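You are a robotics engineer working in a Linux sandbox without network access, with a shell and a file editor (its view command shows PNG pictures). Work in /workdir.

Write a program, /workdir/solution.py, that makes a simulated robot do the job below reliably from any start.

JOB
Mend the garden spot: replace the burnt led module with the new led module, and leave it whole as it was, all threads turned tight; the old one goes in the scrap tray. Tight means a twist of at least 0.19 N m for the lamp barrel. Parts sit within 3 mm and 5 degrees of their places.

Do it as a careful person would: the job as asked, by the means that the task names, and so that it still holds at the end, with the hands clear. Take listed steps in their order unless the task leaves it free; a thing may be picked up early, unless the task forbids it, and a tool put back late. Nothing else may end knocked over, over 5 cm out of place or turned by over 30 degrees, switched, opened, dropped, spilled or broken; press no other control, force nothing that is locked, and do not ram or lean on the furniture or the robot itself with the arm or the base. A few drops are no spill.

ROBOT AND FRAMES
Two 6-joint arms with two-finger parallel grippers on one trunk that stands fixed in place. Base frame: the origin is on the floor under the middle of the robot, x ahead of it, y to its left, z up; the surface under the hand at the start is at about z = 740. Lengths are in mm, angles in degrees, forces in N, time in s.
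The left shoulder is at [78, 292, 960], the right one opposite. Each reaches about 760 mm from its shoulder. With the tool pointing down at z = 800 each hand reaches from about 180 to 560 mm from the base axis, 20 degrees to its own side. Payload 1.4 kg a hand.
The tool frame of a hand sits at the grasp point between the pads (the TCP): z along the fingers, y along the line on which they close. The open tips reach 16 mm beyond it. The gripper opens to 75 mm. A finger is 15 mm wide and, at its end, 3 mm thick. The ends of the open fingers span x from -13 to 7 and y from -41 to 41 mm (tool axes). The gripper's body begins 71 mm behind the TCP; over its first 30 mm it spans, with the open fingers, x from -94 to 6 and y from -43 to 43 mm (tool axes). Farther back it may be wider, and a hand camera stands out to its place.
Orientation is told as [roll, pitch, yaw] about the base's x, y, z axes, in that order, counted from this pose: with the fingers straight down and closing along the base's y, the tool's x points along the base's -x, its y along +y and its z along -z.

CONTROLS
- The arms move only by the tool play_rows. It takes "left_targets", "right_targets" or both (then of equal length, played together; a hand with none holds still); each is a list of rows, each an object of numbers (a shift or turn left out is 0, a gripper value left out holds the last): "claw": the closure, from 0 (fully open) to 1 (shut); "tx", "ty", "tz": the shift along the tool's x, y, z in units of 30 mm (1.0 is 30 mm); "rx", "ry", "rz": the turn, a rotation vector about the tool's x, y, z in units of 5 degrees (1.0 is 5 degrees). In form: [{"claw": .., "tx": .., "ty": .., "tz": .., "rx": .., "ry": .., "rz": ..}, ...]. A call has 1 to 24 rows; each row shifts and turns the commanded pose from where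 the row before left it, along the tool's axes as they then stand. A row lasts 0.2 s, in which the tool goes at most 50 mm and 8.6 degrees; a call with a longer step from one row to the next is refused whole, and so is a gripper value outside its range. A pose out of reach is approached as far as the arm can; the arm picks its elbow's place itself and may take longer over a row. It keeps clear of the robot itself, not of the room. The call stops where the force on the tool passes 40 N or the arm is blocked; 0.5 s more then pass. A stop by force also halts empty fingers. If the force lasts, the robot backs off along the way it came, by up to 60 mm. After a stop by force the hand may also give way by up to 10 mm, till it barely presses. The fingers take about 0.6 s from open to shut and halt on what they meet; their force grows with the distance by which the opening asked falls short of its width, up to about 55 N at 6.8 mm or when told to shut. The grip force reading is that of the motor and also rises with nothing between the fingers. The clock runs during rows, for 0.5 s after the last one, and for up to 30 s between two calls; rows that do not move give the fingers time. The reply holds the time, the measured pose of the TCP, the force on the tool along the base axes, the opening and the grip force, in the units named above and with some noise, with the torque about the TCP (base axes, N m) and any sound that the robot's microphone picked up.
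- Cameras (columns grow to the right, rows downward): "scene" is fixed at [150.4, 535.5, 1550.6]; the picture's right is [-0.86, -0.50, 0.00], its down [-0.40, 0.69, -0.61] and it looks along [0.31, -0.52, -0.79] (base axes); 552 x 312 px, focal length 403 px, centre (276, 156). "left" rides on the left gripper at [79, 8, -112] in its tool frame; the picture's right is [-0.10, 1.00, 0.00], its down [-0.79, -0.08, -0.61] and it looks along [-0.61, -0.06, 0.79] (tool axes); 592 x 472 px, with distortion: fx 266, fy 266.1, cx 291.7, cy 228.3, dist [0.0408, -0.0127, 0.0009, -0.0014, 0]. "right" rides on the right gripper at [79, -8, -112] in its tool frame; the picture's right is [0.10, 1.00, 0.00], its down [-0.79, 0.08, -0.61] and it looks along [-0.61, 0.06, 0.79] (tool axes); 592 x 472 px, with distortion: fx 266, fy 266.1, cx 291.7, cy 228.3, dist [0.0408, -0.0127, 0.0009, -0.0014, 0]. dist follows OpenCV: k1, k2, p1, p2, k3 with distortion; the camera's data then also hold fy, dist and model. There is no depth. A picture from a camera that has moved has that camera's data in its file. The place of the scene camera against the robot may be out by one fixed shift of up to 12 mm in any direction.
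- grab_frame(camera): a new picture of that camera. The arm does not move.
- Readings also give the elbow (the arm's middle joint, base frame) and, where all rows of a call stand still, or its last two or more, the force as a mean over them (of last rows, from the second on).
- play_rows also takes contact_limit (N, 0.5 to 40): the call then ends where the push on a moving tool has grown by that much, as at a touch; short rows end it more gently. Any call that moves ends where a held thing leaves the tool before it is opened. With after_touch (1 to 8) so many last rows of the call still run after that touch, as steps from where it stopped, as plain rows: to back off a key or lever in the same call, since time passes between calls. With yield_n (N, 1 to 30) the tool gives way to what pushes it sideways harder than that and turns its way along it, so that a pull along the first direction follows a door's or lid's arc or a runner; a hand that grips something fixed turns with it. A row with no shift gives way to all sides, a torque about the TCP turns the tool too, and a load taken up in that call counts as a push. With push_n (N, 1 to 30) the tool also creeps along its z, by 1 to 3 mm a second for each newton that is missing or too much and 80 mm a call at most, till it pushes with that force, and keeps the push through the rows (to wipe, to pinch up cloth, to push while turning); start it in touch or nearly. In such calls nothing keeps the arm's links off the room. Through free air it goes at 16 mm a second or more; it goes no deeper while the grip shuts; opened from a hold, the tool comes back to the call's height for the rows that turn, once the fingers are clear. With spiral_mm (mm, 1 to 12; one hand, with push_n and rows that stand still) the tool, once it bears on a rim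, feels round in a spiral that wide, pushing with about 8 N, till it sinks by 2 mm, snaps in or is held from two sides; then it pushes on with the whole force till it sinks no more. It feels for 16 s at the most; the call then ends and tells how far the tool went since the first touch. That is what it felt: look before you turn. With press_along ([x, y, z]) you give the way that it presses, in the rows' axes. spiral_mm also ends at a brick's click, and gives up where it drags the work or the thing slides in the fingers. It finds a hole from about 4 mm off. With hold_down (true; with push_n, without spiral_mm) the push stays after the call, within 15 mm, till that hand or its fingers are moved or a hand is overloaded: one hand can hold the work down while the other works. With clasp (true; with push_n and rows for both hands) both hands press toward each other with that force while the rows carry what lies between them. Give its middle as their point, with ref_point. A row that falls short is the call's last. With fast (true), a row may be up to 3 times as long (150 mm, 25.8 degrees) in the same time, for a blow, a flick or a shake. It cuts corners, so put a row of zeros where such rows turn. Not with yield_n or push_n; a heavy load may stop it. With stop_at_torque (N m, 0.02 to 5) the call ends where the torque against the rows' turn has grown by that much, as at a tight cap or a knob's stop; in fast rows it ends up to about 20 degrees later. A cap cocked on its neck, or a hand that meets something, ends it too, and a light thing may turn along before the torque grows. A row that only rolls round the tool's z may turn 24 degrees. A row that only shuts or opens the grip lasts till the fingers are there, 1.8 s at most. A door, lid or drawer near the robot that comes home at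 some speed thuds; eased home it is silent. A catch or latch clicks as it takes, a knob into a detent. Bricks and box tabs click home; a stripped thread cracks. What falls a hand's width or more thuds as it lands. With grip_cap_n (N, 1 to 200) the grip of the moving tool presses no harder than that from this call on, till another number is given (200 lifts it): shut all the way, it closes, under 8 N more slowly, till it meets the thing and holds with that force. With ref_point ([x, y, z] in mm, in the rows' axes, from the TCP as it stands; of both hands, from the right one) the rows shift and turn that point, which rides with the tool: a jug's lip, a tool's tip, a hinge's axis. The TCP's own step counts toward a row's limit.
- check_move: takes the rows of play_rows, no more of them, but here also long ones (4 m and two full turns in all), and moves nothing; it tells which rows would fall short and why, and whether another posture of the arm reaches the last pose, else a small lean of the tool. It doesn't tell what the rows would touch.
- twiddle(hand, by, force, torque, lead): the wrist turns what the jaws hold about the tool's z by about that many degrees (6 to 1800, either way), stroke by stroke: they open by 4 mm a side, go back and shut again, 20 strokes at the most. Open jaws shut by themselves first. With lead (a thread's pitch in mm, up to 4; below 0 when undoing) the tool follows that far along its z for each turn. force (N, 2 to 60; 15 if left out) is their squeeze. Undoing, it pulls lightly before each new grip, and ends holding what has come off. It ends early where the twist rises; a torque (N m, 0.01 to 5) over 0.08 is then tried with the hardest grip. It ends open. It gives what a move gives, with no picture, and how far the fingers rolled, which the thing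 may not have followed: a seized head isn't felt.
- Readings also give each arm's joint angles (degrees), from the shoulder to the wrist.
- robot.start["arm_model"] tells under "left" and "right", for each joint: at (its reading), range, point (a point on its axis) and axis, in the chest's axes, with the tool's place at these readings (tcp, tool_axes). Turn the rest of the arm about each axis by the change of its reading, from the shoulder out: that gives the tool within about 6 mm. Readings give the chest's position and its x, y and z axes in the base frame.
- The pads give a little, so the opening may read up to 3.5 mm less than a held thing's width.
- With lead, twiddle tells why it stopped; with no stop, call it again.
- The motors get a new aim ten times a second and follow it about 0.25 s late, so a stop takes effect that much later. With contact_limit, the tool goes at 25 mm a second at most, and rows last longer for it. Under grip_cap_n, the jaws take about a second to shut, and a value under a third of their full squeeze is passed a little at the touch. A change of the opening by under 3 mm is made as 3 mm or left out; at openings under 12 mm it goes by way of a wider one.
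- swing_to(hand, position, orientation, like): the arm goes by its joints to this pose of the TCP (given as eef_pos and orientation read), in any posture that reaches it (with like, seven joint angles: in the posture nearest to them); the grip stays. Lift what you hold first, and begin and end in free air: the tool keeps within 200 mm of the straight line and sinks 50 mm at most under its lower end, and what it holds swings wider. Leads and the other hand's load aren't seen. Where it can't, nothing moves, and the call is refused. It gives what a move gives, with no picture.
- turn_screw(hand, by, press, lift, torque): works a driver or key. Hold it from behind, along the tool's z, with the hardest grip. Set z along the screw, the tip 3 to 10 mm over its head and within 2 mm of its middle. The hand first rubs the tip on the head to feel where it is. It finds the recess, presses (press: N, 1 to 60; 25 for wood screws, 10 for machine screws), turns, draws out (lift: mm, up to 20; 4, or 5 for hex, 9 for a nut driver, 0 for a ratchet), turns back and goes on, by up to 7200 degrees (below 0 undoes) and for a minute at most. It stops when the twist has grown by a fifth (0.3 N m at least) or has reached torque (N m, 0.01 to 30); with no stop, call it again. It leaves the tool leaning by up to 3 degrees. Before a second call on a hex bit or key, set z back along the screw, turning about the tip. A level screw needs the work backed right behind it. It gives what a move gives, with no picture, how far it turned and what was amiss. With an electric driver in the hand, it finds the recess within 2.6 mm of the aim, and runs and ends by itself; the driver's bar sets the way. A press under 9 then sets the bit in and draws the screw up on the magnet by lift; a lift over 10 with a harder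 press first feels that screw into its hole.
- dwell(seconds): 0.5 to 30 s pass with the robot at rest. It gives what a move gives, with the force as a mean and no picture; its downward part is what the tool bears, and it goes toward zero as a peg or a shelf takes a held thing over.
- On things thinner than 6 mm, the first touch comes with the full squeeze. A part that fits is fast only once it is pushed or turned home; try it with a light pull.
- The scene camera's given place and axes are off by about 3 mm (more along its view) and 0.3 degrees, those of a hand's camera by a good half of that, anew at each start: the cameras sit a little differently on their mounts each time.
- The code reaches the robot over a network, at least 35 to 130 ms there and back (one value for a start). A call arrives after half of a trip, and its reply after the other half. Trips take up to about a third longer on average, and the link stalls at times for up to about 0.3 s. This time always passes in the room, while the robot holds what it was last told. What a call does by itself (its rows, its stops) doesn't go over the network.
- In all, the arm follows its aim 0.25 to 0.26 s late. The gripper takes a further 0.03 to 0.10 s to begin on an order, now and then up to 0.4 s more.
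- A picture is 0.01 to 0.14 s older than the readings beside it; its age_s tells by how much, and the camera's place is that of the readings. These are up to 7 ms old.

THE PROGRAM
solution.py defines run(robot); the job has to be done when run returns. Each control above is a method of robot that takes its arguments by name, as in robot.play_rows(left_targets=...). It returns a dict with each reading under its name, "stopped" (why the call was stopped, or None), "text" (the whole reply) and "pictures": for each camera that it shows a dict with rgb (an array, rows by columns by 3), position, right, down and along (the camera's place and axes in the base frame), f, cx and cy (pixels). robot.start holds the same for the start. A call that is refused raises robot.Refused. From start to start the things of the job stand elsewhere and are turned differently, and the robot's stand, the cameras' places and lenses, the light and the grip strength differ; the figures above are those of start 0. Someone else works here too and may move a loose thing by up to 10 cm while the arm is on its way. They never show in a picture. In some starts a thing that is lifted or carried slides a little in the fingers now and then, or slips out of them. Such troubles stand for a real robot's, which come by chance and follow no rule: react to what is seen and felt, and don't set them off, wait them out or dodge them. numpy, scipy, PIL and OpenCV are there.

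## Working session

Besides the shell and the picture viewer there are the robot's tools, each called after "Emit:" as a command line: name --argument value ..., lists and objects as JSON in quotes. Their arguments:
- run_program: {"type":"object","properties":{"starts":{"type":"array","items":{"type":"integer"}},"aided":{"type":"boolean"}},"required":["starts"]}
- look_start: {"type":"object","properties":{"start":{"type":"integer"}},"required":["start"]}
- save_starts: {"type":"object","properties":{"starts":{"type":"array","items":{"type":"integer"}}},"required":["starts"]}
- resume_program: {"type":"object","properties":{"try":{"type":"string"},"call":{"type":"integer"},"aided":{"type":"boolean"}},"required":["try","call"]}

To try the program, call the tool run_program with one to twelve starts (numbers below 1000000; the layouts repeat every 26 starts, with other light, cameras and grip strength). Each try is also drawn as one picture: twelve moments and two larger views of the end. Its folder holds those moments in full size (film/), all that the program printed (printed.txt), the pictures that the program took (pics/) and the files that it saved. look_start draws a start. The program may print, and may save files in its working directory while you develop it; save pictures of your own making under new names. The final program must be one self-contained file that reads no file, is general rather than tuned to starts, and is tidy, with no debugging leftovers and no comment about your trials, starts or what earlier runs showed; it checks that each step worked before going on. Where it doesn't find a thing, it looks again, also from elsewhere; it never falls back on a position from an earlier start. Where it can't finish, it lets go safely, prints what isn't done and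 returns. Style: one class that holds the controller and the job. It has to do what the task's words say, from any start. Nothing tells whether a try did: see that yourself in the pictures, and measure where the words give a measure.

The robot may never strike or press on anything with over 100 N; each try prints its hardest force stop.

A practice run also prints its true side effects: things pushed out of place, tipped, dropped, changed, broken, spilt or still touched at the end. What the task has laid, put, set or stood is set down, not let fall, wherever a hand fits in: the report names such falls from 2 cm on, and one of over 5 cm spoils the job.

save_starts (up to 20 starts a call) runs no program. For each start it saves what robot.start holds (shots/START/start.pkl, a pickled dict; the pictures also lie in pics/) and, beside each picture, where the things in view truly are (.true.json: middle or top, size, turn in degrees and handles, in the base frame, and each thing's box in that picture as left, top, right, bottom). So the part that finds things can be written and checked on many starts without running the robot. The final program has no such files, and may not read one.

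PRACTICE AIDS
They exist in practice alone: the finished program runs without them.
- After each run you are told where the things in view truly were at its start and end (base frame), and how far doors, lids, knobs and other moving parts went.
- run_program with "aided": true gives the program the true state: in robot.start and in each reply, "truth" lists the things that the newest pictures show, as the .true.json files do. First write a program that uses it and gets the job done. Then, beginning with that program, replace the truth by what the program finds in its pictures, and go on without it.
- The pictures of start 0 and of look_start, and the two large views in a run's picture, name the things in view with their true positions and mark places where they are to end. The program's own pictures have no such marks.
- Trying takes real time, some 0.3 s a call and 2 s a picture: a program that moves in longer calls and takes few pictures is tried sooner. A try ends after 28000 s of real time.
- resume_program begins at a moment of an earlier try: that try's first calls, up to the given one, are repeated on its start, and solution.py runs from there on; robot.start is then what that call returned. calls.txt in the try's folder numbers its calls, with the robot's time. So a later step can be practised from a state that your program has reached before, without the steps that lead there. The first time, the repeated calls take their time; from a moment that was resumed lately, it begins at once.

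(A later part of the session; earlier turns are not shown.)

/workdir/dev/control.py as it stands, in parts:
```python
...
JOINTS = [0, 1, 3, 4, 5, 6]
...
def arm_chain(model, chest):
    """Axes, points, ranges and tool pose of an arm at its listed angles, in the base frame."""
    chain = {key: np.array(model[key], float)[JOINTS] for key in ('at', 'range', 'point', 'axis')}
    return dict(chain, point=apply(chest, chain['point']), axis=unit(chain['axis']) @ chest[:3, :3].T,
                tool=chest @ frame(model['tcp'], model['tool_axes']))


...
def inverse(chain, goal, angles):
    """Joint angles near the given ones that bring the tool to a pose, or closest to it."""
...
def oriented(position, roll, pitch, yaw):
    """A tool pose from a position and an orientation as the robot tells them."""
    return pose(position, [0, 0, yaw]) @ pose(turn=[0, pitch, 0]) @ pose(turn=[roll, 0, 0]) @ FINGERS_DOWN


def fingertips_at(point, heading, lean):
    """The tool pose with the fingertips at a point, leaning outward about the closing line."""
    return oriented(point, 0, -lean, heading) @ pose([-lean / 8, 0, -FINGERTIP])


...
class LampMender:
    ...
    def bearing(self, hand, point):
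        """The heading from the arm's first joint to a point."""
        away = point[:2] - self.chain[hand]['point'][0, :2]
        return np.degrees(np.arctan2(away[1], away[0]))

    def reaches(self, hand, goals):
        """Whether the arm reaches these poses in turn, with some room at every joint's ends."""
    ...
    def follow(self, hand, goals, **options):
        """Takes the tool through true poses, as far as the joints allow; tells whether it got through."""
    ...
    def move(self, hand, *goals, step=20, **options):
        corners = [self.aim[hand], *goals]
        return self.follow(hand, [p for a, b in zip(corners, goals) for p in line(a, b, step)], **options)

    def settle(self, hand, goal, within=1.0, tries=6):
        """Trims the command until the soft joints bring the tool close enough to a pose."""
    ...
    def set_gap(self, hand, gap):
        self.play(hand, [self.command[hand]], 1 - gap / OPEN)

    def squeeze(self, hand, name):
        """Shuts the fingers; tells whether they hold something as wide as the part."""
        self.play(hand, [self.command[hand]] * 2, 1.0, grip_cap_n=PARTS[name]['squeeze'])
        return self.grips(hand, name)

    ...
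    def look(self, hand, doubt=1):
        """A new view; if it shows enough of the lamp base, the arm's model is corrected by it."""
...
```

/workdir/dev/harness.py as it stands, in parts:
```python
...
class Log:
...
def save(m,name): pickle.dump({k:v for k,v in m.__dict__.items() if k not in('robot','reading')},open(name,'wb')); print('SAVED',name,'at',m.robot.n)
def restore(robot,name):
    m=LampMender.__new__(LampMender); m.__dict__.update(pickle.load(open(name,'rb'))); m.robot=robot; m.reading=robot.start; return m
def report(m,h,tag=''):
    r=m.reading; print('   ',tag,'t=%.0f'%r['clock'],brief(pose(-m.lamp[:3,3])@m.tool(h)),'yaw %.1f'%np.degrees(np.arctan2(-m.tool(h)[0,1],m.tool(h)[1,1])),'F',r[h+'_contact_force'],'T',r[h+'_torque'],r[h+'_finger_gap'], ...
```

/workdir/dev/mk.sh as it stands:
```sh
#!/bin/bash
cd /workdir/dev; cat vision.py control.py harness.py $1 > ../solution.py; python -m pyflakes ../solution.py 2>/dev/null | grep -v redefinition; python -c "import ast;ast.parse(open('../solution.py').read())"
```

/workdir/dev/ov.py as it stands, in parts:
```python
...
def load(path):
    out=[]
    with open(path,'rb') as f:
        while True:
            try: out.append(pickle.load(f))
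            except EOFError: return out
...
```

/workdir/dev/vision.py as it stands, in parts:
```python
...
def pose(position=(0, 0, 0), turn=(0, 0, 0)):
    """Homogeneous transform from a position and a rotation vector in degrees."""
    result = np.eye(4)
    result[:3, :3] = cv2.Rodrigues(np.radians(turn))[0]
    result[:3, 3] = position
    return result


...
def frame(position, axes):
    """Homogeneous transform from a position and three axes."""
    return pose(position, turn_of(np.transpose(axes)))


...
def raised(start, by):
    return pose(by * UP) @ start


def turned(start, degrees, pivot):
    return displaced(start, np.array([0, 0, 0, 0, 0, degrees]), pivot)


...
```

```bash
cd /workdir/dev; cat plot.py; cat > f1.py <<'E'
exec(open('/workdir/dev/ov.py').read().split("if __name__")[0])
import glob
def series(run,hand):
    L=load(glob.glob('/workdir/runs/%s*/log.pkl'%run)[0]); st=L[0][2]
    ch=arm_chain(st['arm_model'][hand],frame(st['chest position'],st['chest axes']))
    rp=lambda r:oriented(r[hand+'_eef_pos'],*r[hand+'_orientation'])
    ang=lambda r:inverse(ch,rp(r),np.array(r[hand+'_joint angles'])[JOINTS])
    C=rp(st); qc=ang(st); out=[]; n=0
    for name,kw,r in L[1:]:
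        if name=='note': continue
        n+=1
        if name=='play_rows' and hand+'_targets' in kw:
            path=[]
            for row in kw[hand+'_targets']:
                C=C@pose(np.array([row.get(k,0) for k in('tx','ty','tz')])*30,np.array([row.get(k,0) for k in('rx','ry','rz')])*5); qc=inverse(ch,C,qc); path.append(qc)
            if r['stopped'] or 'out of reach' in r['text'] or 'push_n' in kw: break
            out.append(dict(n=n,path=np.array(path),q=ang(r),q2=None,gap=r[hand+'_finger_gap']))
        elif name=='dwell' and out and out[-1]['n']==n-1: out[-1]['q2']=ang(r)
    return out
if __name__=='__main__':
    S=series('018_start17','left'); prev=None
    for s in S:
        d=s['path'][-1]-(s['path'][-2] if len(s['path'])>1 and abs(s['path'][-1]-s['path'][-2]).max()>1e-4 else s['path'][-3] if len(s['path'])>2 else prev)
        prev=s['path'][-1]
        print(s['n'],len(s['path']),'q',s['q'].round(0),'d',d.round(1),'e',(s['q']-s['path'][-1]).round(2),'' if s['q2'] is None else (s['q2']-s['q']).round(2))
E
python f1.py | cut -c1-220 | head -70
```

```text
import numpy as np,cv2
COL=[(0,0,255),(0,160,0),(255,0,0),(0,160,200),(200,0,200),(160,160,0),(0,0,0)]
def panel(series,w=1600,h=220,title='',lim=None,x=None):
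    im=np.full((h,w,3),255,np.uint8); lo,hi=lim or (min(np.nanmin(s) for s in series),max(np.nanmax(s) for s in series)); hi+=1e-9
    Y=lambda v:int(h-8-(v-lo)/(hi-lo)*(h-16))
    st=10**np.floor(np.log10((hi-lo)/2)); st*=2 if (hi-lo)/st>12 else 1
    for g in np.arange(np.ceil(lo/st)*st,hi,st): cv2.line(im,(40,Y(g)),(w,Y(g)),(215,215,215)); cv2.putText(im,'%.3g'%(g+0),(0,Y(g)+4),0,.4,(0,0,0))
    for s,c in zip(series,COL):
        xs=np.arange(len(s)) if x is None else np.array(x)
        p=np.array([[40+(xx-xs.min())/(xs.max()-xs.min())*(w-50),Y(v)] for xx,v in zip(xs,s)],np.int32); cv2.polylines(im,[p],False,c,1,cv2.LINE_AA)
        for q in p: cv2.circle(im,tuple(map(int,q)),1,c,-1)
    cv2.putText(im,title,(50,14),0,.5,(0,0,0)); return im
18 4 q [35.  5. 94. 77. 91. 16.] d [-1.2 -0.7  1.5 -2.  -0.  -6.1] e [ 0.12  0.41 -0.24  0.64 -0.44  1.13] [-0.02 -0.13  0.09 -0.28 -0.05 -0.52]
21 6 q [30. 39. 59. 73. 91. -1.] d [-0.6  6.2 -7.9  0.9 -0.3 -2.1] e [-0.13  0.19 -0.62  0.09  0.3   0.74] [-0.05  0.06 -0.1  -0.16  0.04 -0.34]
24 7 q [29. 52. 44. 78. 96. 35.] d [-0.1  2.1 -2.8  1.3  0.8  5.6] e [-0.07  0.22 -0.64 -0.19 -0.62 -1.49] [-0.03  0.09 -0.07  0.23  0.14  0.98]
27 14 q [ 31.  51.  45.  77.  85. -40.] d [ 0.1  0.  -0.   0.6 -0.8 -5.6] e [-0.06 -0.05  0.33 -0.61  0.67  1.38] [ 0.01 -0.05  0.1  -0.03 -0.03 -0.88]
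30 7 q [30. 46. 59. 59. 90. -4.] d [-0.  -0.8  2.1 -2.7  1.4  5.5] e [-0.13  0.26  0.01  0.99 -0.94 -1.6 ] [ 0.02  0.04 -0.1  -0.35  0.24  0.88]
33 17 q [ 1. 27. 96. 59. 91. -1.] d [-0.   0.7  1.3 -2.  -0.  -0. ] e [ 0.1  -0.3  -0.1   1.   -0.25  0.38] [-0.02  0.03  0.09 -0.41 -0.   -0.02]
36 18 q [30. 69. 18. 80. 90. -2.] d [  1.3   8.8 -17.2   7.3   0.1  -0.7] e [-0.12  1.42 -2.27  0.54 -0.38  0.4 ] [-0.02 -0.72  1.63 -0.71  0.   -0.02]
39 3 q [30. 63. 40. 65. 90. -2.] d [-0.  -0.3  4.4 -4.1 -0.   0. ] e [-0.11  0.42 -0.5   1.83 -0.18  0.16] [-0.01 -0.12  0.11 -0.9  -0.04 -0.  ]
42 21 q [ 30.  65.  36.  70.  81. -46.] d [-0.   0.3 -0.6  0.7 -0.4 -2.2] e [-0.08  0.02 -0.45  0.09  0.51  0.75] 
43 2 q [ 30.  65.  36.  70.  80. -47.] d [ 0.  -0.   0.2 -0.  -0.3 -0.4] e [-0.07  0.03  0.09  0.35  0.68  0.34] 
44 2 q [ 30.  65.  36.  70.  80. -47.] d [ 0.  -0.  -0.2 -0.2 -0.2  0. ] e [ 0.01  0.02 -0.34  0.47  0.65  0.31] 
45 2 q [ 30.  65.  36.  70.  80. -47.] d [-0.  0. -0.  0.  0. -0.] e [-0.09 -0.13 -0.09 -0.07  0.37  0.1 ] 
46 24 q [ 30.  66.  34.  71. 101.  40.] d [ 0.   0.6 -1.2  1.3  0.7  3.7] e [-0.08  0.01 -0.37  0.36  0.03 -1.56] 
47 1 q [ 30.  66.  34.  71. 101.  41.] d [ 0.  0. -0.  0.  0.  0.] e [ 0.05  0.06 -0.42  0.5   0.13 -0.44] 
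48 21 q [ 30.  65.  34.  71.  80. -46.] d [-0.   0.6 -1.2  1.4 -0.8 -4.3] e [-0.01  0.67 -1.68  0.74  0.63  0.76] 
49 2 q [ 30.  65.  35.  71.  80. -47.] d [-0.  -0.3  0.8 -0.3 -0.1 -0.2] e [ 0.03  0.93 -1.76  0.9   0.75  0.58] 
50 2 q [ 30.  66.  35.  71.  80. -47.] d [ 0. -0.  0. -0.  0.  0.] e [ 0.04  1.26 -1.82  1.    0.83  0.05] 
51 24 q [ 30.  66.  34.  71. 100.  40.] d [ 0.   0.6 -1.2  1.3  0.7  3.7] e [-0.08  0.57 -0.71  0.37 -0.45 -1.52] 
52 1 q [ 30.  66.  34.  71. 101.  41.] d [ 0.  0. -0.  0.  0.  0.] e [ 0.14  0.71 -0.97  0.65 -0.19 -0.2 ] 
53 21 q [ 30.  65.  36.  70.  80. -46.] d [-0.   0.6 -1.2  1.4 -0.8 -4.3] e [ 0.03  0.25 -0.88  0.23  0.64  1.35] 
54 2 q [ 30.  65.  36.  70.  80. -47.] d [-0.  0. -0.  0. -0. -0.] e [ 0.08  0.24 -0.84  0.2   0.5   0.13] 
55 24 q [ 30.  66.  33.  72. 101.  40.] d [ 0.   0.6 -1.2  1.3  0.7  3.7] e [-0.11  0.82 -2.18  1.28  0.11 -1.39] 
56 1 q [ 30.  67.  32.  72. 101.  41.] d [ 0.  0. -0.  0.  0.  0.] e [-0.06  1.21 -2.89  1.4   0.29 -0.59] 
57 21 q [ 30.  65.  35.  71.  80. -46.] d [-0.   0.6 -1.2  1.4 -0.8 -4.3] e [-0.12  0.7  -1.99  0.7   0.4   0.85] 
58 2 q [ 30.  65.  36.  71.  80. -47.] d [ 0.  -0.2  0.6 -0.1  0.1 -0.1] e [-0.07  0.76 -1.29  0.9   0.16  0.39] 
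59 2 q [ 30.  65.  35.  71.  80. -47.] d [-0.  -0.1 -0.1 -0.2  0.2  0.2] e [-0.03  1.18 -2.47  1.39  0.02  0.18] 
60 2 q [ 30.  65.  35.  71.  80. -47.] d [-0.  0. -0.  0.  0. -0.] e [-0.13  1.39 -2.4   1.38  0.2  -0.16] 
61 24 q [ 30.  65.  35.  71. 101.  40.] d [ 0.   0.6 -1.3  1.3  0.7  3.7] e [-0.03  0.36 -0.5   0.25 -0.29 -1.66] 
62 1 q [ 30.  67.  31.  73. 101.  41.] d [ 0.  0. -0.  0.  0.  0.] e [-0.05  1.89 -4.18  2.13 -0.22 -0.56] 
63 21 q [ 30.  65.  36.  70.  80. -46.] d [-0.   0.6 -1.2  1.4 -0.8 -4.3] e [-0.06  0.52 -1.26  0.06  0.48  1.06] 
64 2 q [ 30.  65.  35.  71.  80. -47.] d [-0.   0.1 -0.1  0.3 -0.1 -0.3] e [ 0.02  0.66 -1.59  0.64  0.42  0.19] 
65 2 q [ 30.  65.  36.  70.  80. -48.] d [-0.  0. -0.  0. -0. -0.] e [-0.14  0.67 -0.81  0.23  0.75 -0.13] 
66 24 q [ 30.  66.  34.  72. 100.  39.] d [ 0.   0.6 -1.3  1.3  0.7  3.7] e [-0.07  0.9  -1.41  0.63 -0.7  -1.6 ] 
67 1 q [ 30.  66.  34.  72. 100.  40.] d [ 0.  0. -0.  0.  0.  0.] e [-0.01  0.94 -1.04  0.78 -0.59 -0.49] 
68 21 q [ 30.  64.  36.  70.  80. -47.] d [-0.   0.6 -1.2  1.4 -0.8 -4.3] e [ 0.04  0.2  -0.85  0.09  0.67  0.94] 
69 2 q [ 30.  64.  37.  70.  80. -48.] d [-0.  0. -0.  0. -0. -0.] e [-0.11  0.34 -0.23 -0.25  0.55 -0.36] 
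70 24 q [ 30.  66.  34.  71. 100.  40.] d [ 0.   0.6 -1.3  1.3  0.7  3.7] e [-0.05  0.5  -0.65  0.02 -0.4  -1.32] 
71 1 q [ 30.  66.  35.  71. 100.  40.] d [ 0.  0. -0.  0.  0.  0.] e [-0.08  0.43 -0.3   0.3  -0.4  -0.58] 
72 21 q [ 30.  64.  36.  70.  80. -46.] d [-0.   0.6 -1.2  1.4 -0.8 -4.3] e [ 0.13  0.14 -0.6  -0.21  0.77  1.14] 
73 2 q [ 30.  64.  37.  70.  80. -48.] d [-0.  0. -0.  0. -0. -0.] e [-0.04  0.    0.25 -0.64  0.64 -0.14] 
74 24 q [ 30.  65.  35.  71. 101.  40.] d [ 0.   0.6 -1.3  1.3  0.7  3.7] e [ 0.04 -0.22  0.53 -0.67 -0.06 -1.27] 
75 1 q [ 30.  65.  35.  71. 101.  40.] d [ 0.  0. -0.  0.  0.  0.] e [ 0.03 -0.13  0.41 -0.6  -0.01 -0.97] 
76 21 q [ 30.  64.  37.  70.  80. -47.] d [-0.   0.6 -1.2  1.4 -0.8 -4.3] e [ 0.1  -0.36  0.39 -0.7   0.63  0.33] 
77 2 q [ 30.  65.  37.  70.  80. -48.] d [-0.  0. -0.  0. -0. -0.] e [-0.06  0.39 -0.2  -0.5   0.57 -0.18] 
78 24 q [ 30.  65.  35.  70. 101.  39.] d [ 0.   0.6 -1.3  1.3  0.7  3.7] e [ 0.03 -0.13  0.7  -1.07 -0.2  -1.69] 
79 1 q [ 30.  65.  35.  71. 101.  40.] d [ 0.  0. -0.  0.  0.  0.] e [ 0.13 -0.07  0.3  -0.57 -0.08 -0.49] 
80 21 q [ 30.  64.  37.  70.  80. -46.] d [-0.   0.6 -1.2  1.4 -0.8 -4.3] e [ 0.15 -0.43  0.46 -0.82  0.61  1.09] 
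81 2 q [ 30.  65.  35.  71.  80. -48.] d [-0.1  0.5 -0.9  0.6 -0.1 -0.1] e [ 0.11  0.   -0.26 -0.22  0.21  0.11] 
82 2 q [ 30.  65.  35.  71.  80. -48.] d [-0.  0. -0.  0. -0. -0.] e [ 0.05  0.53 -0.81 -0.2   0.34 -0.34] 
83 24 q [ 30.  66.  34.  71. 100.  39.] d [ 0.   0.6 -1.3  1.3  0.7  3.7] e [ 0.03  0.18 -0.2  -0.59 -0.25 -1.73] 
84 1 q [ 30.  65.  35.  71. 101.  40.] d [ 0.  0. -0.  0.  0.  0.] e [ 0.08 -0.37  1.58 -0.7  -0.08 -0.53] 
85 21 q [ 30.  65.  34.  71.  80. -47.] d [-0.   0.6 -1.2  1.4 -0.8 -4.3] e [ 0.15  0.63 -1.46  0.28  0.41  0.94] 
86 2 q [ 30.  65.  35.  72.  80. -47.] d [-0.1 -0.3  0.5 -0.2  0.   0. ] e [ 0.17  0.7  -1.24  0.58  0.23  0.32] 
87 2 q [ 30.  65.  35.  72.  80. -47.] d [-0.  -0.2  0.1 -0.3  0.1  0.3] e [ 0.19  0.87 -1.48  0.84  0.09 -0.08] 
88 2 q [ 30.  64.  37.  71.  80. -47.] d [-0.  -0.2  0.2 -0.3  0.1  0.4] e [ 0.27  0.2   0.39  0.21  0.07 -0.35] 
89 2 q [ 30.  65.  35.  71.  80. -47.] d [ 0. -0.  0. -0.  0.  0.] e [ 0.25  0.74 -1.77  0.66  0.18 -0.46] 
90 24 q [ 30.  64.  36.  70. 101.  39.] d [ 0.   0.6 -1.3  1.3  0.7  3.7] e [ 0.04 -0.98  1.59 -1.51 -0.14 -2.14] 
91 1 q [ 30.  65.  35.  71. 101.  41.] d [ 0.  0. -0.  0.  0.  0.] e [ 0.13 -0.34  0.59 -0.77  0.08 -0.92] 
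92 21 q [ 30.  64.  36.  70.  80. -46.] d [-0.   0.6 -1.2  1.4 -0.8 -4.3] e [ 0.21  0.09 -0.37 -0.48  0.55  0.92] 
93 2 q [ 30.  65.  35.  71.  80. -47.] d [-0.   0.3 -0.5  0.5 -0.2 -0.3] e [ 0.17  0.2  -0.56 -0.1   0.24 -0.09] 
94 2 q [ 30.  65.  35.  71.  80. -47.] d [-0.  0. -0.  0. -0. -0.] e [ 0.24  0.66 -1.37  0.24  0.37 -0.12] 
95 24 q [ 30.  65.  34.  71. 101.  39.] d [ 0.   0.6 -1.3  1.3  0.7  3.7] e [ 0.09 -0.32  0.52 -0.96 -0.31 -1.91] 
96 1 q [ 30.  65.  34.  72. 101.  40.] d [ 0.  0. -0.  0.  0.  0.] e [ 0.09 -0.1  -0.11 -0.25 -0.18 -0.7 ] 
97 21 q [ 30.  64.  37.  70.  80. -46.] d [-0.   0.6 -1.2  1.4 -0.8 -4.3] e [ 0.17 -0.79  1.31 -1.18  0.41  1.01] 
98 2 q [ 30.  64.  37.  70.  80. -48.] d [-0.  0. -0.  0. -0. -0.] e [ 0.16 -0.42  0.9  -1.06  0.48 -0.28] 
99 24 q [ 30.  65.  35.  71. 100.  39.] d [ 0.   0.6 -1.3  1.3  0.7  3.7] e [ 0.14 -0.71  1.39 -1.3  -0.44 -1.94] 
100 1 q [ 30.  65.  36.  71. 101.  40.] d [ 0.  0. -0.  0.  0.  0.] e [ 0.23 -0.74  1.72 -1.25 -0.26 -0.83] 
101 21 q [ 30.  64.  37.  70.  80. -47.] d [-0.   0.6 -1.2  1.4 -0.8 -4.3] e [ 0.19 -0.52  0.77 -0.86  0.23  0.34] 
102 2 q [ 30.  64.  37.  70.  80. -48.] d [-0.  0. -0.  0. -0. -0.] e [ 0.16 -0.09  0.89 -1.11  0.51 -0.22] 
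103 24 q [ 30.  64.  36.  71. 100.  40.] d [ 0.   0.6 -1.3  1.3  0.7  3.7] e [ 0.13 -1.05  1.96 -1.52 -0.95 -1.09] 
```

```bash
cd /workdir/dev; cat > x4.py <<'E'
def run(robot):
    robot=Log(robot); m=restore(robot,'/workdir/runs/019_start17/c6.pkl'); h='left'; O=m.lamp[:3,3]; b=m.bearing(h,O)
    m.held.pop(h); m.places['barrel']=raised(m.lamp,56); m.set_gap(h,75)
    for half,ln in [(hf,l) for l in range(0,41,5) for hf in (80,60,45)]:
        G=fingertips_at(O+[0,0,88],b,ln)
        if m.reaches(h,[turned(G,a,O) for a in (0,-half,0,half)]): break
    print('stroke',half,ln)
    m.move(h,raised(G,2)); m.look(h); a=0; total=0
    for k in range(14):
        Gz=raised(G,2-min(4,total/360*1.5))
        m.follow(h,[turned(Gz,x,O) for x in np.linspace(a,half,22)[1:]]); m.settle(h,turned(Gz,half,O),1.5,3); m.squeeze(h,'barrel'); report(m,h,'gripped')
        ok=m.follow(h,[turned(Gz,x,O) for x in np.linspace(half,-half,25)[1:]],stop_at_torque=0.2); total+=2*half; report(m,h,'turned %d'%total)
        if not ok: break
        a=-half; m.set_gap(h,75)
    save(m,'c7.pkl')
    m.reading=robot.dwell(seconds=1); report(m,h,'dwell'); print(m.reading['text'])
E
./mk.sh x4.py; tail -3 ../runs/019_start17/calls.txt
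```

```text
330 572.8 s play_rows
331 574.0 s dwell
332 574.1 s grab_frame
```

Emit:
resume_program --try "runs/019_start17" --call 332 --aided true

```text
start 17: the program ran to its end; ended at 704 s after 45 calls; force stops 0; side effects: spot barrel is still touched; picture: runs/020_start17/film.png
truly, at the start (base frame, mm): led module middle [488.0, 329.0, 751.0], turned -110.0 degrees; honeycomb louvre middle [510.0, 43.0, 852.0], turned -90.0 degrees; lamp barrel middle [510.0, 43.0, 827.0], turned -90.0 degrees; scrap tray top [519.0, -259.0, 744.0], turned -58.0 degrees; scrap tray middle [519.0, -259.0, 754.0], turned -58.0 degrees; spares tray middle [488.0, 329.0, 747.0], turned -110.0 degrees
truly, at the end (base frame, mm): honeycomb louvre middle [510.0, 44.0, 852.0], turned -121.0 degrees; lamp barrel middle [510.0, 43.0, 827.0], turned 8.0 degrees; burnt led module middle [521.0, -259.0, 751.0], turned -123.0 degrees; scrap tray top [519.0, -259.0, 744.0], turned -58.0 degrees; leaflet middle [756.0, -19.0, 873.0], turned -89.0 degrees; spares tray middle [488.0, 329.0, 747.0], turned -110.0 degrees; scrap tray middle [519.0, -259.0, 754.0], turned -58.0 degrees
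 -0.   0.  -0.9]
   squeeze (left,barrel) -> True
    gripped t=643 [ -2.9  -1.3 101. ]/19.9 yaw 31.1 F [4.3, -2.5, 2.6] T [0.1, 0.2, -0.03] 53.3 28.2
    turned 600 t=649 [ -0.2   4.2 100.2]/19.0 yaw -87.6 F [-5.3, -0.1, 0.6] T [0.12, -0.32, 0.05] 53.2 28.1
   settle 0 [ 1.3 -0.5  0.3 -0.2 -0.  -0.9]
   squeeze (left,barrel) -> True
    gripped t=656 [ -2.2  -1.2 103.2]/20.2 yaw 31.0 F [3.5, -2.6, 5.6] T [0.16, 0.22, 0.01] 53.5 28.2
      truth barrel[510, 43, 828] t0 y3|
    turned 720 t=662 [ -0.2   3.6 102.3]/19.5 yaw -87.5 F [-5.4, 0.3, 0.0] T [0.12, -0.39, 0.06] 53.5 28.6
   settle 0 [ 1.1 -0.4  0.2 -0.2 -0.2 -0.9]
   squeeze (left,barrel) -> True
    gripped t=670 [ -2.7  -2.  102.4]/20.0 yaw 30.9 F [-4.5, 3.8, -0.3] T [-0.33, -0.18, -0.01] 53.2 28.6
    turned 840 t=675 [ -0.2   3.6 101.6]/19.7 yaw -87.6 F [-4.9, 0.3, -0.6] T [0.07, -0.22, 0.07] 53.1 27.9
   settle 0 [ 1.1 -0.4  0.4 -0.2 -0.  -0.9]
   squeeze (left,barrel) -> True
    gripped t=683 [-2.9 -1.4 98.9]/19.7 yaw 31.0 F [5.4, -3.2, 1.4] T [0.3, 0.31, -0.03] 53.1 28.1
      truth barrel[510, 43, 827] t0 y125|
    turned 960 t=689 [-0.5  4.6 98.5]/19.0 yaw -87.7 F [-4.5, 0.9, -0.8] T [0.15, -0.08, 0.06] 52.9 27.4
   settle 0 [ 0.8  1.   0.2  0.1 -0.1 -0.4]
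   squeeze (left,barrel) -> True
    gripped t=696 [ -1.1   0.1 102.3]/20.2 yaw 31.0 F [4.2, -3.3, 5.7] T [0.29, 0.32, -0.02] 53.3 27.9
      #44 play_rows [] stopped in row 24 (left hand): the torque grew by the amount asked; the commanded pose is 
    turned 1080 t=702 [ -0.8   2.7 101.5]/19.8 yaw -86.7 F [3.3, -1.3, 4.6] T [0.02, -0.01, -0.17] 53.3 28.1
SAVED c7.pkl at 44
    dwell t=704 [ -0.8   2.6 101.6]/19.8 yaw -86.7 F [2.4, -1.6, 3.9] T [-0.02, 0.01, -0.19] 53.3 28.0
clock: 704.0
left_eef_pos: [513.5, 44.1, 839.6]
left_orientation: [-0.7, -18.7, -89.0]
left_contact_force: [2.4, -1.6, 3.9]
left_mean force: [2.72, -1.33, 3.72]
left_torque: [-0.02, 0.01, -0.19]
left_finger_gap: 53.3
left_grasp_force: 28.0
left_joint angles: [28.2, 62.1, 0.0, 41.4, 67.7, 73.4, -59.6]
left_elbow: [282.9, 180.1, 1082.9]
right_eef_pos: [272.3, -330.1, 996.9]
right_orientation: [0.4, -14.7, -0.1]
right_contact_force: [-0.9, -0.3, -0.6]
right_mean force: [-0.3, 0.04, -0.52]
right_torque: [0.03, -0.02, 0.0]
right_finger_gap: 49.6
right_grasp_force: 0.1
right_joint angles: [-8.4, -16.3, 0.0, 113.9, 68.0, 87.5, -8.1]
right_elbow: [6.1, -292.1, 1212.8]
chest position: [-0.1, -0.1, 960.1]
chest axes: [[1.0, 0.0, 0.0001], [0.0, 1.0, 0.0], [-0.0001, 0.0, 1.0]]
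```

```bash
cd /workdir; cut -c1-330 runs/020_start17/printed.txt | head -32; grep -h "stopped in row 24" -r runs/020_start17/printed.txt; python - <<'E'
import pickle
f=open('/workdir/runs/020_start17/log.pkl','rb'); L=[]
while True:
    try: L.append(pickle.load(f))
    except EOFError: break
for n,k,r in L[-2:]:
    print(n,r.get('stopped')); print(r['truth'])
E
```

```text
stroke 60 20
   look #4 left 310 0.95  at [-11.1   4.5  97.6]/17.5 surprise [-7.3  3.7 -2.   1.   2.1  0.2] F [-3.2, 2.4, -0.2] gap 75.0
   settle 3 [-0.3 -0.6 -0.2 -0.   0.4  0.1]
   squeeze (left,barrel) -> True
    gripped t=588 [ -4.1  -2.3 102. ]/19.6 yaw 30.8 F [4.7, -3.5, -0.5] T [0.15, 0.29, -0.01] 52.6 29.6
      truth lens[510, 44, 842] t0 y-121|
    turned 120 t=593 [ -0.5   5.6 100.7]/18.6 yaw -87.7 F [-0.3, -1.0, 0.9] T [0.23, -0.14, 0.09] 52.8 29.8
   settle 0 [ 0.1 -0.5 -0.5 -0.3  0.  -0.6]
   squeeze (left,barrel) -> True
    gripped t=601 [ -2.6  -1.8 104.7]/20.1 yaw 30.6 F [3.4, -2.9, 5.8] T [0.09, 0.26, -0.01] 53.3 28.0
      truth barrel[510, 43, 830] t0 y120|
    turned 240 t=607 [ -0.6   3.5 103.7]/19.6 yaw -88.1 F [-1.9, -2.2, 0.2] T [0.1, -0.07, 0.06] 53.3 27.8
   settle 2 [ 0.9  0.4  0.1 -0.1 -0.1  0.8]
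   squeeze (left,barrel) -> True
    gripped t=616 [ -2.9  -2.2 103.4]/20.0 yaw 31.4 F [1.7, 0.3, 0.5] T [-0.23, -0.07, -0.04] 53.3 28.8
    turned 360 t=622 [ -0.    3.4 102.7]/19.2 yaw -87.5 F [-6.4, 1.4, -0.2] T [0.01, -0.49, 0.08] 53.5 28.4
   settle 0 [-0.2  1.   0.4 -0.2  0.1 -1. ]
   squeeze (left,barrel) -> True
    gripped t=630 [ -3.1  -2.1 103.9]/20.0 yaw 31.1 F [0.2, 0.7, 1.0] T [-0.29, -0.03, -0.04] 52.8 28.6
      truth barrel[510, 43, 829] t0 y-120|
    turned 480 t=635 [ -0.7   3.7 103.1]/19.3 yaw -87.2 F [-2.4, -0.2, 0.3] T [0.15, 0.29, 0.06] 52.8 28.3
   settle 0 [ 0.8  0.1  0.5 -0.   0.  -0.9]
   squeeze (left,barrel) -> True
    gripped t=643 [ -2.9  -1.3 101. ]/19.9 yaw 31.1 F [4.3, -2.5, 2.6] T [0.1, 0.2, -0.03] 53.3 28.2
    turned 600 t=649 [ -0.2   4.2 100.2]/19.0 yaw -87.6 F [-5.3, -0.1, 0.6] T [0.12, -0.32, 0.05] 53.2 28.1
   settle 0 [ 1.3 -0.5  0.3 -0.2 -0.  -0.9]
   squeeze (left,barrel) -> True
    gripped t=656 [ -2.2  -1.2 103.2]/20.2 yaw 31.0 F [3.5, -2.6, 5.6] T [0.16, 0.22, 0.01] 53.5 28.2
      truth barrel[510, 43, 828] t0 y3|
    turned 720 t=662 [ -0.2   3.6 102.3]/19.5 yaw -87.5 F [-5.4, 0.3, 0.0] T [0.12, -0.39, 0.06] 53.5 28.6
   settle 0 [ 1.1 -0.4  0.2 -0.2 -0.2 -0.9]
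   squeeze (left,barrel) -> True
      #44 play_rows [] stopped in row 24 (left hand): the torque grew by the amount asked; the commanded pose is 
play_rows stopped in row 24 (left hand): the torque grew by the amount asked; the commanded pose is now the measured one
[{'name': 'led module', 'centre': [510.0, 43.0, 807.0], 'size': [28.0, 28.0, 14.0], 'yaw': -146.0, 'tilt': 0, 'foot_top_z': [800.0, 814.0]}, {'name': 'beam reflector', 'centre': [510.0, 44.0, 819.0], 'size': [43.0, 43.0, 38.0], 'yaw': -121.0, 'tilt': 0, 'foot_top_z': [800.0, 837.0]}, {'name': 'daylight lens', 'centre': [510.0, 44.0, 842.0], 'size': [43.0, 43.0, 21.0], 'yaw': -121.0, 'tilt': 0, 'foot_top_z': [831.0, 852.0]}, {'name': 'honeycomb louvre', 'centre': [510.0, 44.0, 852.0], 'size': [43.0, 43.0, 12.0], 'yaw': -121.0, 'tilt': 0, 'foot_top_z': [846.0, 858.0]}, {'name': 'lamp barrel', 'centre': [510.0, 43.0, 827.0], 'size': [54.0, 54.0, 70.0], 'yaw': 8.0, 'tilt': 0, 'foot_top_z': [792.0, 862.0]}, {'name': 'burnt led module', 'centre': [521.0, -259.0, 751.0], 'size': [28.0, 28.0, 14.0], 'yaw': -123.0, 'tilt': 0, 'foot_top_z': [744.0, 758.0]}, {'name': 'scrap tray', 'top': [519.0, -259.0, 744.0], 'size': [134.0, 114.0], 'yaw': -58.0}, {'name': 'leaflet', 'centre': [756.0, -19.0, 873.0], 'size': [420.0, 193.0, 265.0], 'yaw': -89.0, 'tilt': 0, 'foot_top_z': [740.0, 1005.0]}, {'name': 'spares tray', 'centre': [488.0, 329.0, 747.0], 'size': [120.0, 110.0, 14.0], 'yaw': -110.0, 'tilt': 0, 'foot_top_z': [740.0, 754.0]}, {'name': 'scrap tray', 'centre': [519.0, -259.0, 754.0], 'size': [140.0, 120.0, 28.0], 'yaw': -58.0, 'tilt': 0, 'foot_top_z': [740.0, 768.0]}]
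dwell None
[{'name': 'led module', 'centre': [510.0, 43.0, 807.0], 'size': [28.0, 28.0, 14.0], 'yaw': -146.0, 'tilt': 0, 'foot_top_z': [800.0, 814.0]}, {'name': 'beam reflector', 'centre': [510.0, 44.0, 819.0], 'size': [43.0, 43.0, 38.0], 'yaw': -121.0, 'tilt': 0, 'foot_top_z': [800.0, 837.0]}, {'name': 'daylight lens', 'centre': [510.0, 44.0, 842.0], 'size': [43.0, 43.0, 21.0], 'yaw': -121.0, 'tilt': 0, 'foot_top_z': [831.0, 852.0]}, {'name': 'honeycomb louvre', 'centre': [510.0, 44.0, 852.0], 'size': [43.0, 43.0, 12.0], 'yaw': -121.0, 'tilt': 0, 'foot_top_z': [846.0, 858.0]}, {'name': 'lamp barrel', 'centre': [510.0, 43.0, 827.0], 'size': [54.0, 54.0, 70.0], 'yaw': 8.0, 'tilt': 0, 'foot_top_z': [792.0, 862.0]}, {'name': 'burnt led module', 'centre': [521.0, -259.0, 751.0], 'size': [28.0, 28.0, 14.0], 'yaw': -123.0, 'tilt': 0, 'foot_top_z': [744.0, 758.0]}, {'name': 'scrap tray', 'top': [519.0, -259.0, 744.0], 'size': [134.0, 114.0], 'yaw': -58.0}, {'name': 'leaflet', 'centre': [756.0, -19.0, 873.0], 'size': [420.0, 193.0, 265.0], 'yaw': -89.0, 'tilt': 0, 'foot_top_z': [740.0, 1005.0]}, {'name': 'spares tray', 'centre': [488.0, 329.0, 747.0], 'size': [120.0, 110.0, 14.0], 'yaw': -110.0, 'tilt': 0, 'foot_top_z': [740.0, 754.0]}, {'name': 'scrap tray', 'centre': [519.0, -259.0, 754.0], 'size': [140.0, 120.0, 28.0], 'yaw': -58.0, 'tilt': 0, 'foot_top_z': [740.0, 768.0]}]
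```

```bash
cd /workdir/dev; cat > x5.py <<'E'
def run(robot):
    robot=Log(robot); m=restore(robot,'/workdir/runs/020_start17/c7.pkl'); h='left'; O=m.lamp[:3,3]; b=m.bearing(h,O); half=60
    m.set_gap(h,75); G=fingertips_at(O+[0,0,86],b,20)
    m.follow(h,[turned(G,x,O) for x in np.linspace(-half,20,22)[1:]]); m.settle(h,turned(G,20,O),1.5,3); m.squeeze(h,'barrel'); report(m,h,'gripped')
    for a in range(19,-25,-1):
        m.follow(h,[turned(G,a,O)]*3); report(m,h,'a=%d'%a)
    m.set_gap(h,75)
E
./mk.sh x5.py; tail -1 ../runs/020_start17/calls.txt
```

```text
377 704.0 s dwell
```

Emit:
resume_program --try "runs/020_start17" --call 377 --aided true

```text
start 17: the program ran to its end; ended at 767 s after 49 calls; force stops 0; side effects: none; picture: runs/021_start17/film.png
truly, at the start (base frame, mm): led module middle [488.0, 329.0, 751.0], turned -110.0 degrees; honeycomb louvre middle [510.0, 43.0, 852.0], turned -90.0 degrees; lamp barrel middle [510.0, 43.0, 827.0], turned -90.0 degrees; scrap tray top [519.0, -259.0, 744.0], turned -58.0 degrees; scrap tray middle [519.0, -259.0, 754.0], turned -58.0 degrees; spares tray middle [488.0, 329.0, 747.0], turned -110.0 degrees
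truly, at the end (base frame, mm): honeycomb louvre middle [510.0, 44.0, 852.0], turned -121.0 degrees; lamp barrel middle [510.0, 43.0, 827.0], turned -4.0 degrees; burnt led module middle [521.0, -259.0, 751.0], turned -123.0 degrees; scrap tray top [519.0, -259.0, 744.0], turned -58.0 degrees; leaflet middle [756.0, -19.0, 873.0], turned -89.0 degrees; spares tray middle [488.0, 329.0, 747.0], turned -110.0 degrees; scrap tray middle [519.0, -259.0, 754.0], turned -58.0 degrees
yaw -24.0 F [2.5, -2.8, 4.5] T [0.04, -0.02, 0.67] 53.3 29.0
    a=-1 t=738 [ -2.7   0.2 102.6]/20.5 yaw -25.0 F [1.2, -1.0, 2.6] T [0.01, -0.01, 0.62] 53.3 29.9
    a=-2 t=740 [ -2.4   1.7 102.6]/20.0 yaw -27.0 F [-3.4, 0.8, -0.6] T [0.05, -0.11, 0.49] 53.5 29.5
    a=-3 t=741 [ -2.9   1.3 102.4]/20.3 yaw -27.4 F [2.3, -3.2, 4.7] T [0.08, 0.02, 0.52] 53.5 29.5
    a=-4 t=742 [ -3.3   1.3 102.4]/20.2 yaw -28.8 F [-2.4, 0.7, 0.5] T [0.0, 0.02, 0.45] 53.3 29.4
    a=-5 t=743 [ -3.3   1.4 102.2]/20.3 yaw -29.5 F [-0.1, -1.3, 2.0] T [0.08, -0.01, 0.5] 53.3 28.6
    a=-6 t=744 [ -3.    0.9 102.5]/20.0 yaw -31.1 F [2.1, -2.2, 3.1] T [0.03, 0.04, 0.47] 53.3 29.2
    a=-7 t=746 [ -2.8   1.  102.4]/20.2 yaw -32.3 F [1.0, -1.2, 2.5] T [0.02, 0.03, 0.44] 53.3 28.4
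    a=-8 t=747 [ -1.8   1.5 102.3]/20.3 yaw -33.8 F [0.1, -1.2, -0.2] T [0.13, -0.02, 0.29] 53.2 28.0
    a=-9 t=748 [ -1.5   1.1 102.4]/20.5 yaw -35.3 F [-0.7, 0.6, 1.7] T [0.02, -0.01, 0.29] 53.1 27.2
    a=-10 t=749 [ -1.1   0.9 102.5]/20.6 yaw -36.2 F [-0.9, 0.1, -1.1] T [0.07, 0.04, 0.27] 52.8 26.3
    a=-11 t=750 [ -0.7   0.7 102.3]/20.7 yaw -37.0 F [-1.8, 1.1, 0.5] T [0.08, 0.01, 0.31] 52.6 25.4
    a=-12 t=752 [ -0.9   0.4 102.3]/20.7 yaw -37.1 F [-1.8, -1.1, 0.0] T [0.18, -0.06, 0.47] 52.6 28.7
    a=-13 t=753 [ -0.6   0.7 102.3]/20.7 yaw -37.4 F [-3.3, 1.1, 0.3] T [0.12, -0.05, 0.57] 52.6 29.4
    a=-14 t=754 [ -0.5   0.6 102.3]/20.7 yaw -37.9 F [-2.4, 0.4, -0.8] T [0.11, -0.07, 0.69] 52.6 29.1
    a=-15 t=755 [ -0.2   0.8 102.5]/20.8 yaw -38.4 F [0.0, -1.4, -1.0] T [0.2, -0.05, 0.75] 52.6 29.0
    a=-16 t=757 [ -0.2   1.1 102.6]/20.5 yaw -39.1 F [1.2, -3.0, 0.0] T [0.26, -0.15, 0.85] 52.6 28.9
    a=-17 t=758 [ -0.7   0.3 102.4]/20.6 yaw -39.5 F [1.4, -3.5, 4.5] T [0.15, -0.02, 0.93] 52.6 28.9
    a=-18 t=759 [ -1.2   0.6 102.5]/20.5 yaw -41.4 F [-2.1, -0.3, 0.1] T [0.0, -0.08, 0.75] 53.1 30.3
    a=-19 t=760 [ -1.8   0.5 102.5]/20.5 yaw -42.1 F [0.5, -2.6, 3.8] T [0.08, -0.13, 0.8] 53.1 31.5
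    a=-20 t=762 [ -2.3   0.3 102.3]/20.4 yaw -43.2 F [-1.8, -0.4, 0.1] T [0.03, -0.06, 0.82] 53.2 31.4
    a=-21 t=763 [ -2.5   1.5 102.5]/20.3 yaw -44.8 F [-1.5, -0.3, -0.5] T [0.04, -0.06, 0.71] 53.3 32.0
    a=-22 t=764 [ -2.9   1.7 102.6]/20.1 yaw -45.9 F [1.9, -3.3, 3.8] T [0.07, -0.04, 0.69] 53.3 32.8
    a=-23 t=765 [ -2.8   2.1 102.6]/20.1 yaw -46.7 F [0.3, -1.8, 2.1] T [0.01, -0.06, 0.67] 53.3 33.3
    a=-24 t=766 [ -3.6   1.9 102.3]/19.7 yaw -48.9 F [-4.6, 1.5, 0.1] T [0.14, -0.16, 0.53] 53.3 32.8
```

```bash
cd /workdir; cut -c1-200 runs/021_start17/printed.txt | head -36; grep -n truth runs/021_start17/printed.txt
```

```text
   settle 1 [ 0.7 -0.4 -0.1 -0.  -0.   0.7]
   squeeze (left,barrel) -> True
    gripped t=713 [ -1.5   0.3 102.9]/20.1 yaw -8.4 F [2.8, -2.2, 5.5] T [0.03, 0.12, 0.0] 53.2 28.0
    a=19 t=714 [ -1.3   0.8 102.8]/20.3 yaw -8.5 F [2.1, -2.8, 5.5] T [0.24, 0.03, 0.17] 53.2 27.6
    a=18 t=716 [ -1.5  -0.1 102.7]/20.1 yaw -8.5 F [-3.3, 1.5, -0.2] T [-0.14, -0.07, 0.15] 53.2 27.7
    a=17 t=717 [ -1.4   0.2 102.7]/20.4 yaw -9.1 F [-2.2, 0.9, 0.9] T [0.01, -0.07, 0.25] 53.2 28.2
    a=16 t=718 [ -1.7   0.  102.9]/20.5 yaw -9.7 F [-0.5, -0.1, 0.5] T [-0.16, -0.02, 0.29] 53.2 28.2
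    a=15 t=719 [ -1.6   0.2 102.7]/20.4 yaw -10.7 F [0.6, -0.7, 1.5] T [-0.19, -0.02, 0.31] 53.2 28.4
    a=14 t=720 [ -1.5   0.2 102.7]/20.4 yaw -11.7 F [1.4, -1.0, 2.4] T [-0.12, 0.01, 0.29] 53.2 28.4
    a=13 t=722 [ -1.5   0.4 102.7]/20.3 yaw -12.4 F [0.5, -0.6, 0.9] T [-0.11, 0.01, 0.36] 53.2 28.0
    a=12 t=723 [ -1.7   0.1 102.8]/20.3 yaw -13.4 F [0.9, -0.2, 2.9] T [-0.11, 0.03, 0.35] 53.2 28.5
    a=11 t=724 [ -1.4   0.2 102.5]/20.1 yaw -14.3 F [-3.5, 2.0, 0.4] T [-0.13, -0.03, 0.33] 53.2 28.4
    a=10 t=725 [ -1.4   0.3 102.7]/20.5 yaw -15.5 F [-2.5, 0.4, 0.1] T [-0.11, -0.03, 0.35] 53.3 28.6
    a=9 t=726 [ -1.5   0.1 102.7]/20.4 yaw -16.3 F [-0.3, -0.1, 2.0] T [-0.14, -0.01, 0.38] 53.3 28.0
    a=8 t=728 [ -1.7   0.2 102.6]/20.5 yaw -17.3 F [3.2, -2.2, 5.4] T [0.0, 0.09, 0.35] 53.3 28.3
    a=7 t=729 [ -1.8  -0.5 102.7]/20.5 yaw -18.3 F [-0.6, 0.5, 2.1] T [-0.15, 0.0, 0.37] 53.3 28.4
    a=6 t=730 [ -1.9  -0.7 102.7]/20.5 yaw -19.2 F [-0.8, 0.1, 1.0] T [-0.16, 0.03, 0.36] 53.3 28.0
    a=5 t=731 [ -1.9  -0.6 102.8]/20.5 yaw -20.1 F [3.1, -2.0, 5.2] T [-0.03, 0.14, 0.37] 53.3 28.6
    a=4 t=732 [ -2.   -0.7 102.7]/20.4 yaw -21.3 F [-1.8, 0.0, 0.7] T [-0.11, 0.02, 0.39] 53.3 28.5
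    a=3 t=734 [ -1.5   0.1 102.8]/20.4 yaw -21.3 F [1.6, -1.6, 3.6] T [0.06, 0.01, 0.5] 53.3 28.5
    a=2 t=735 [ -1.8   0.3 102.7]/20.5 yaw -22.1 F [1.7, -2.6, 4.4] T [0.12, -0.04, 0.63] 53.3 28.5
    a=1 t=736 [ -1.9   0.7 102.6]/20.5 yaw -23.1 F [-0.2, -0.9, 2.1] T [0.04, -0.03, 0.63] 53.3 29.2
    a=0 t=737 [ -2.4   0.9 102.6]/20.5 yaw -24.0 F [2.5, -2.8, 4.5] T [0.04, -0.02, 0.67] 53.3 29.0
    a=-1 t=738 [ -2.7   0.2 102.6]/20.5 yaw -25.0 F [1.2, -1.0, 2.6] T [0.01, -0.01, 0.62] 53.3 29.9
    a=-2 t=740 [ -2.4   1.7 102.6]/20.0 yaw -27.0 F [-3.4, 0.8, -0.6] T [0.05, -0.11, 0.49] 53.5 29.5
    a=-3 t=741 [ -2.9   1.3 102.4]/20.3 yaw -27.4 F [2.3, -3.2, 4.7] T [0.08, 0.02, 0.52] 53.5 29.5
    a=-4 t=742 [ -3.3   1.3 102.4]/20.2 yaw -28.8 F [-2.4, 0.7, 0.5] T [0.0, 0.02, 0.45] 53.3 29.4
    a=-5 t=743 [ -3.3   1.4 102.2]/20.3 yaw -29.5 F [-0.1, -1.3, 2.0] T [0.08, -0.01, 0.5] 53.3 28.6
    a=-6 t=744 [ -3.    0.9 102.5]/20.0 yaw -31.1 F [2.1, -2.2, 3.1] T [0.03, 0.04, 0.47] 53.3 29.2
    a=-7 t=746 [ -2.8   1.  102.4]/20.2 yaw -32.3 F [1.0, -1.2, 2.5] T [0.02, 0.03, 0.44] 53.3 28.4
    a=-8 t=747 [ -1.8   1.5 102.3]/20.3 yaw -33.8 F [0.1, -1.2, -0.2] T [0.13, -0.02, 0.29] 53.2 28.0
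    a=-9 t=748 [ -1.5   1.1 102.4]/20.5 yaw -35.3 F [-0.7, 0.6, 1.7] T [0.02, -0.01, 0.29] 53.1 27.2
    a=-10 t=749 [ -1.1   0.9 102.5]/20.6 yaw -36.2 F [-0.9, 0.1, -1.1] T [0.07, 0.04, 0.27] 52.8 26.3
    a=-11 t=750 [ -0.7   0.7 102.3]/20.7 yaw -37.0 F [-1.8, 1.1, 0.5] T [0.08, 0.01, 0.31] 52.6 25.4
    a=-12 t=752 [ -0.9   0.4 102.3]/20.7 yaw -37.1 F [-1.8, -1.1, 0.0] T [0.18, -0.06, 0.47] 52.6 28.7
    a=-13 t=753 [ -0.6   0.7 102.3]/20.7 yaw -37.4 F [-3.3, 1.1, 0.3] T [0.12, -0.05, 0.57] 52.6 29.4
```

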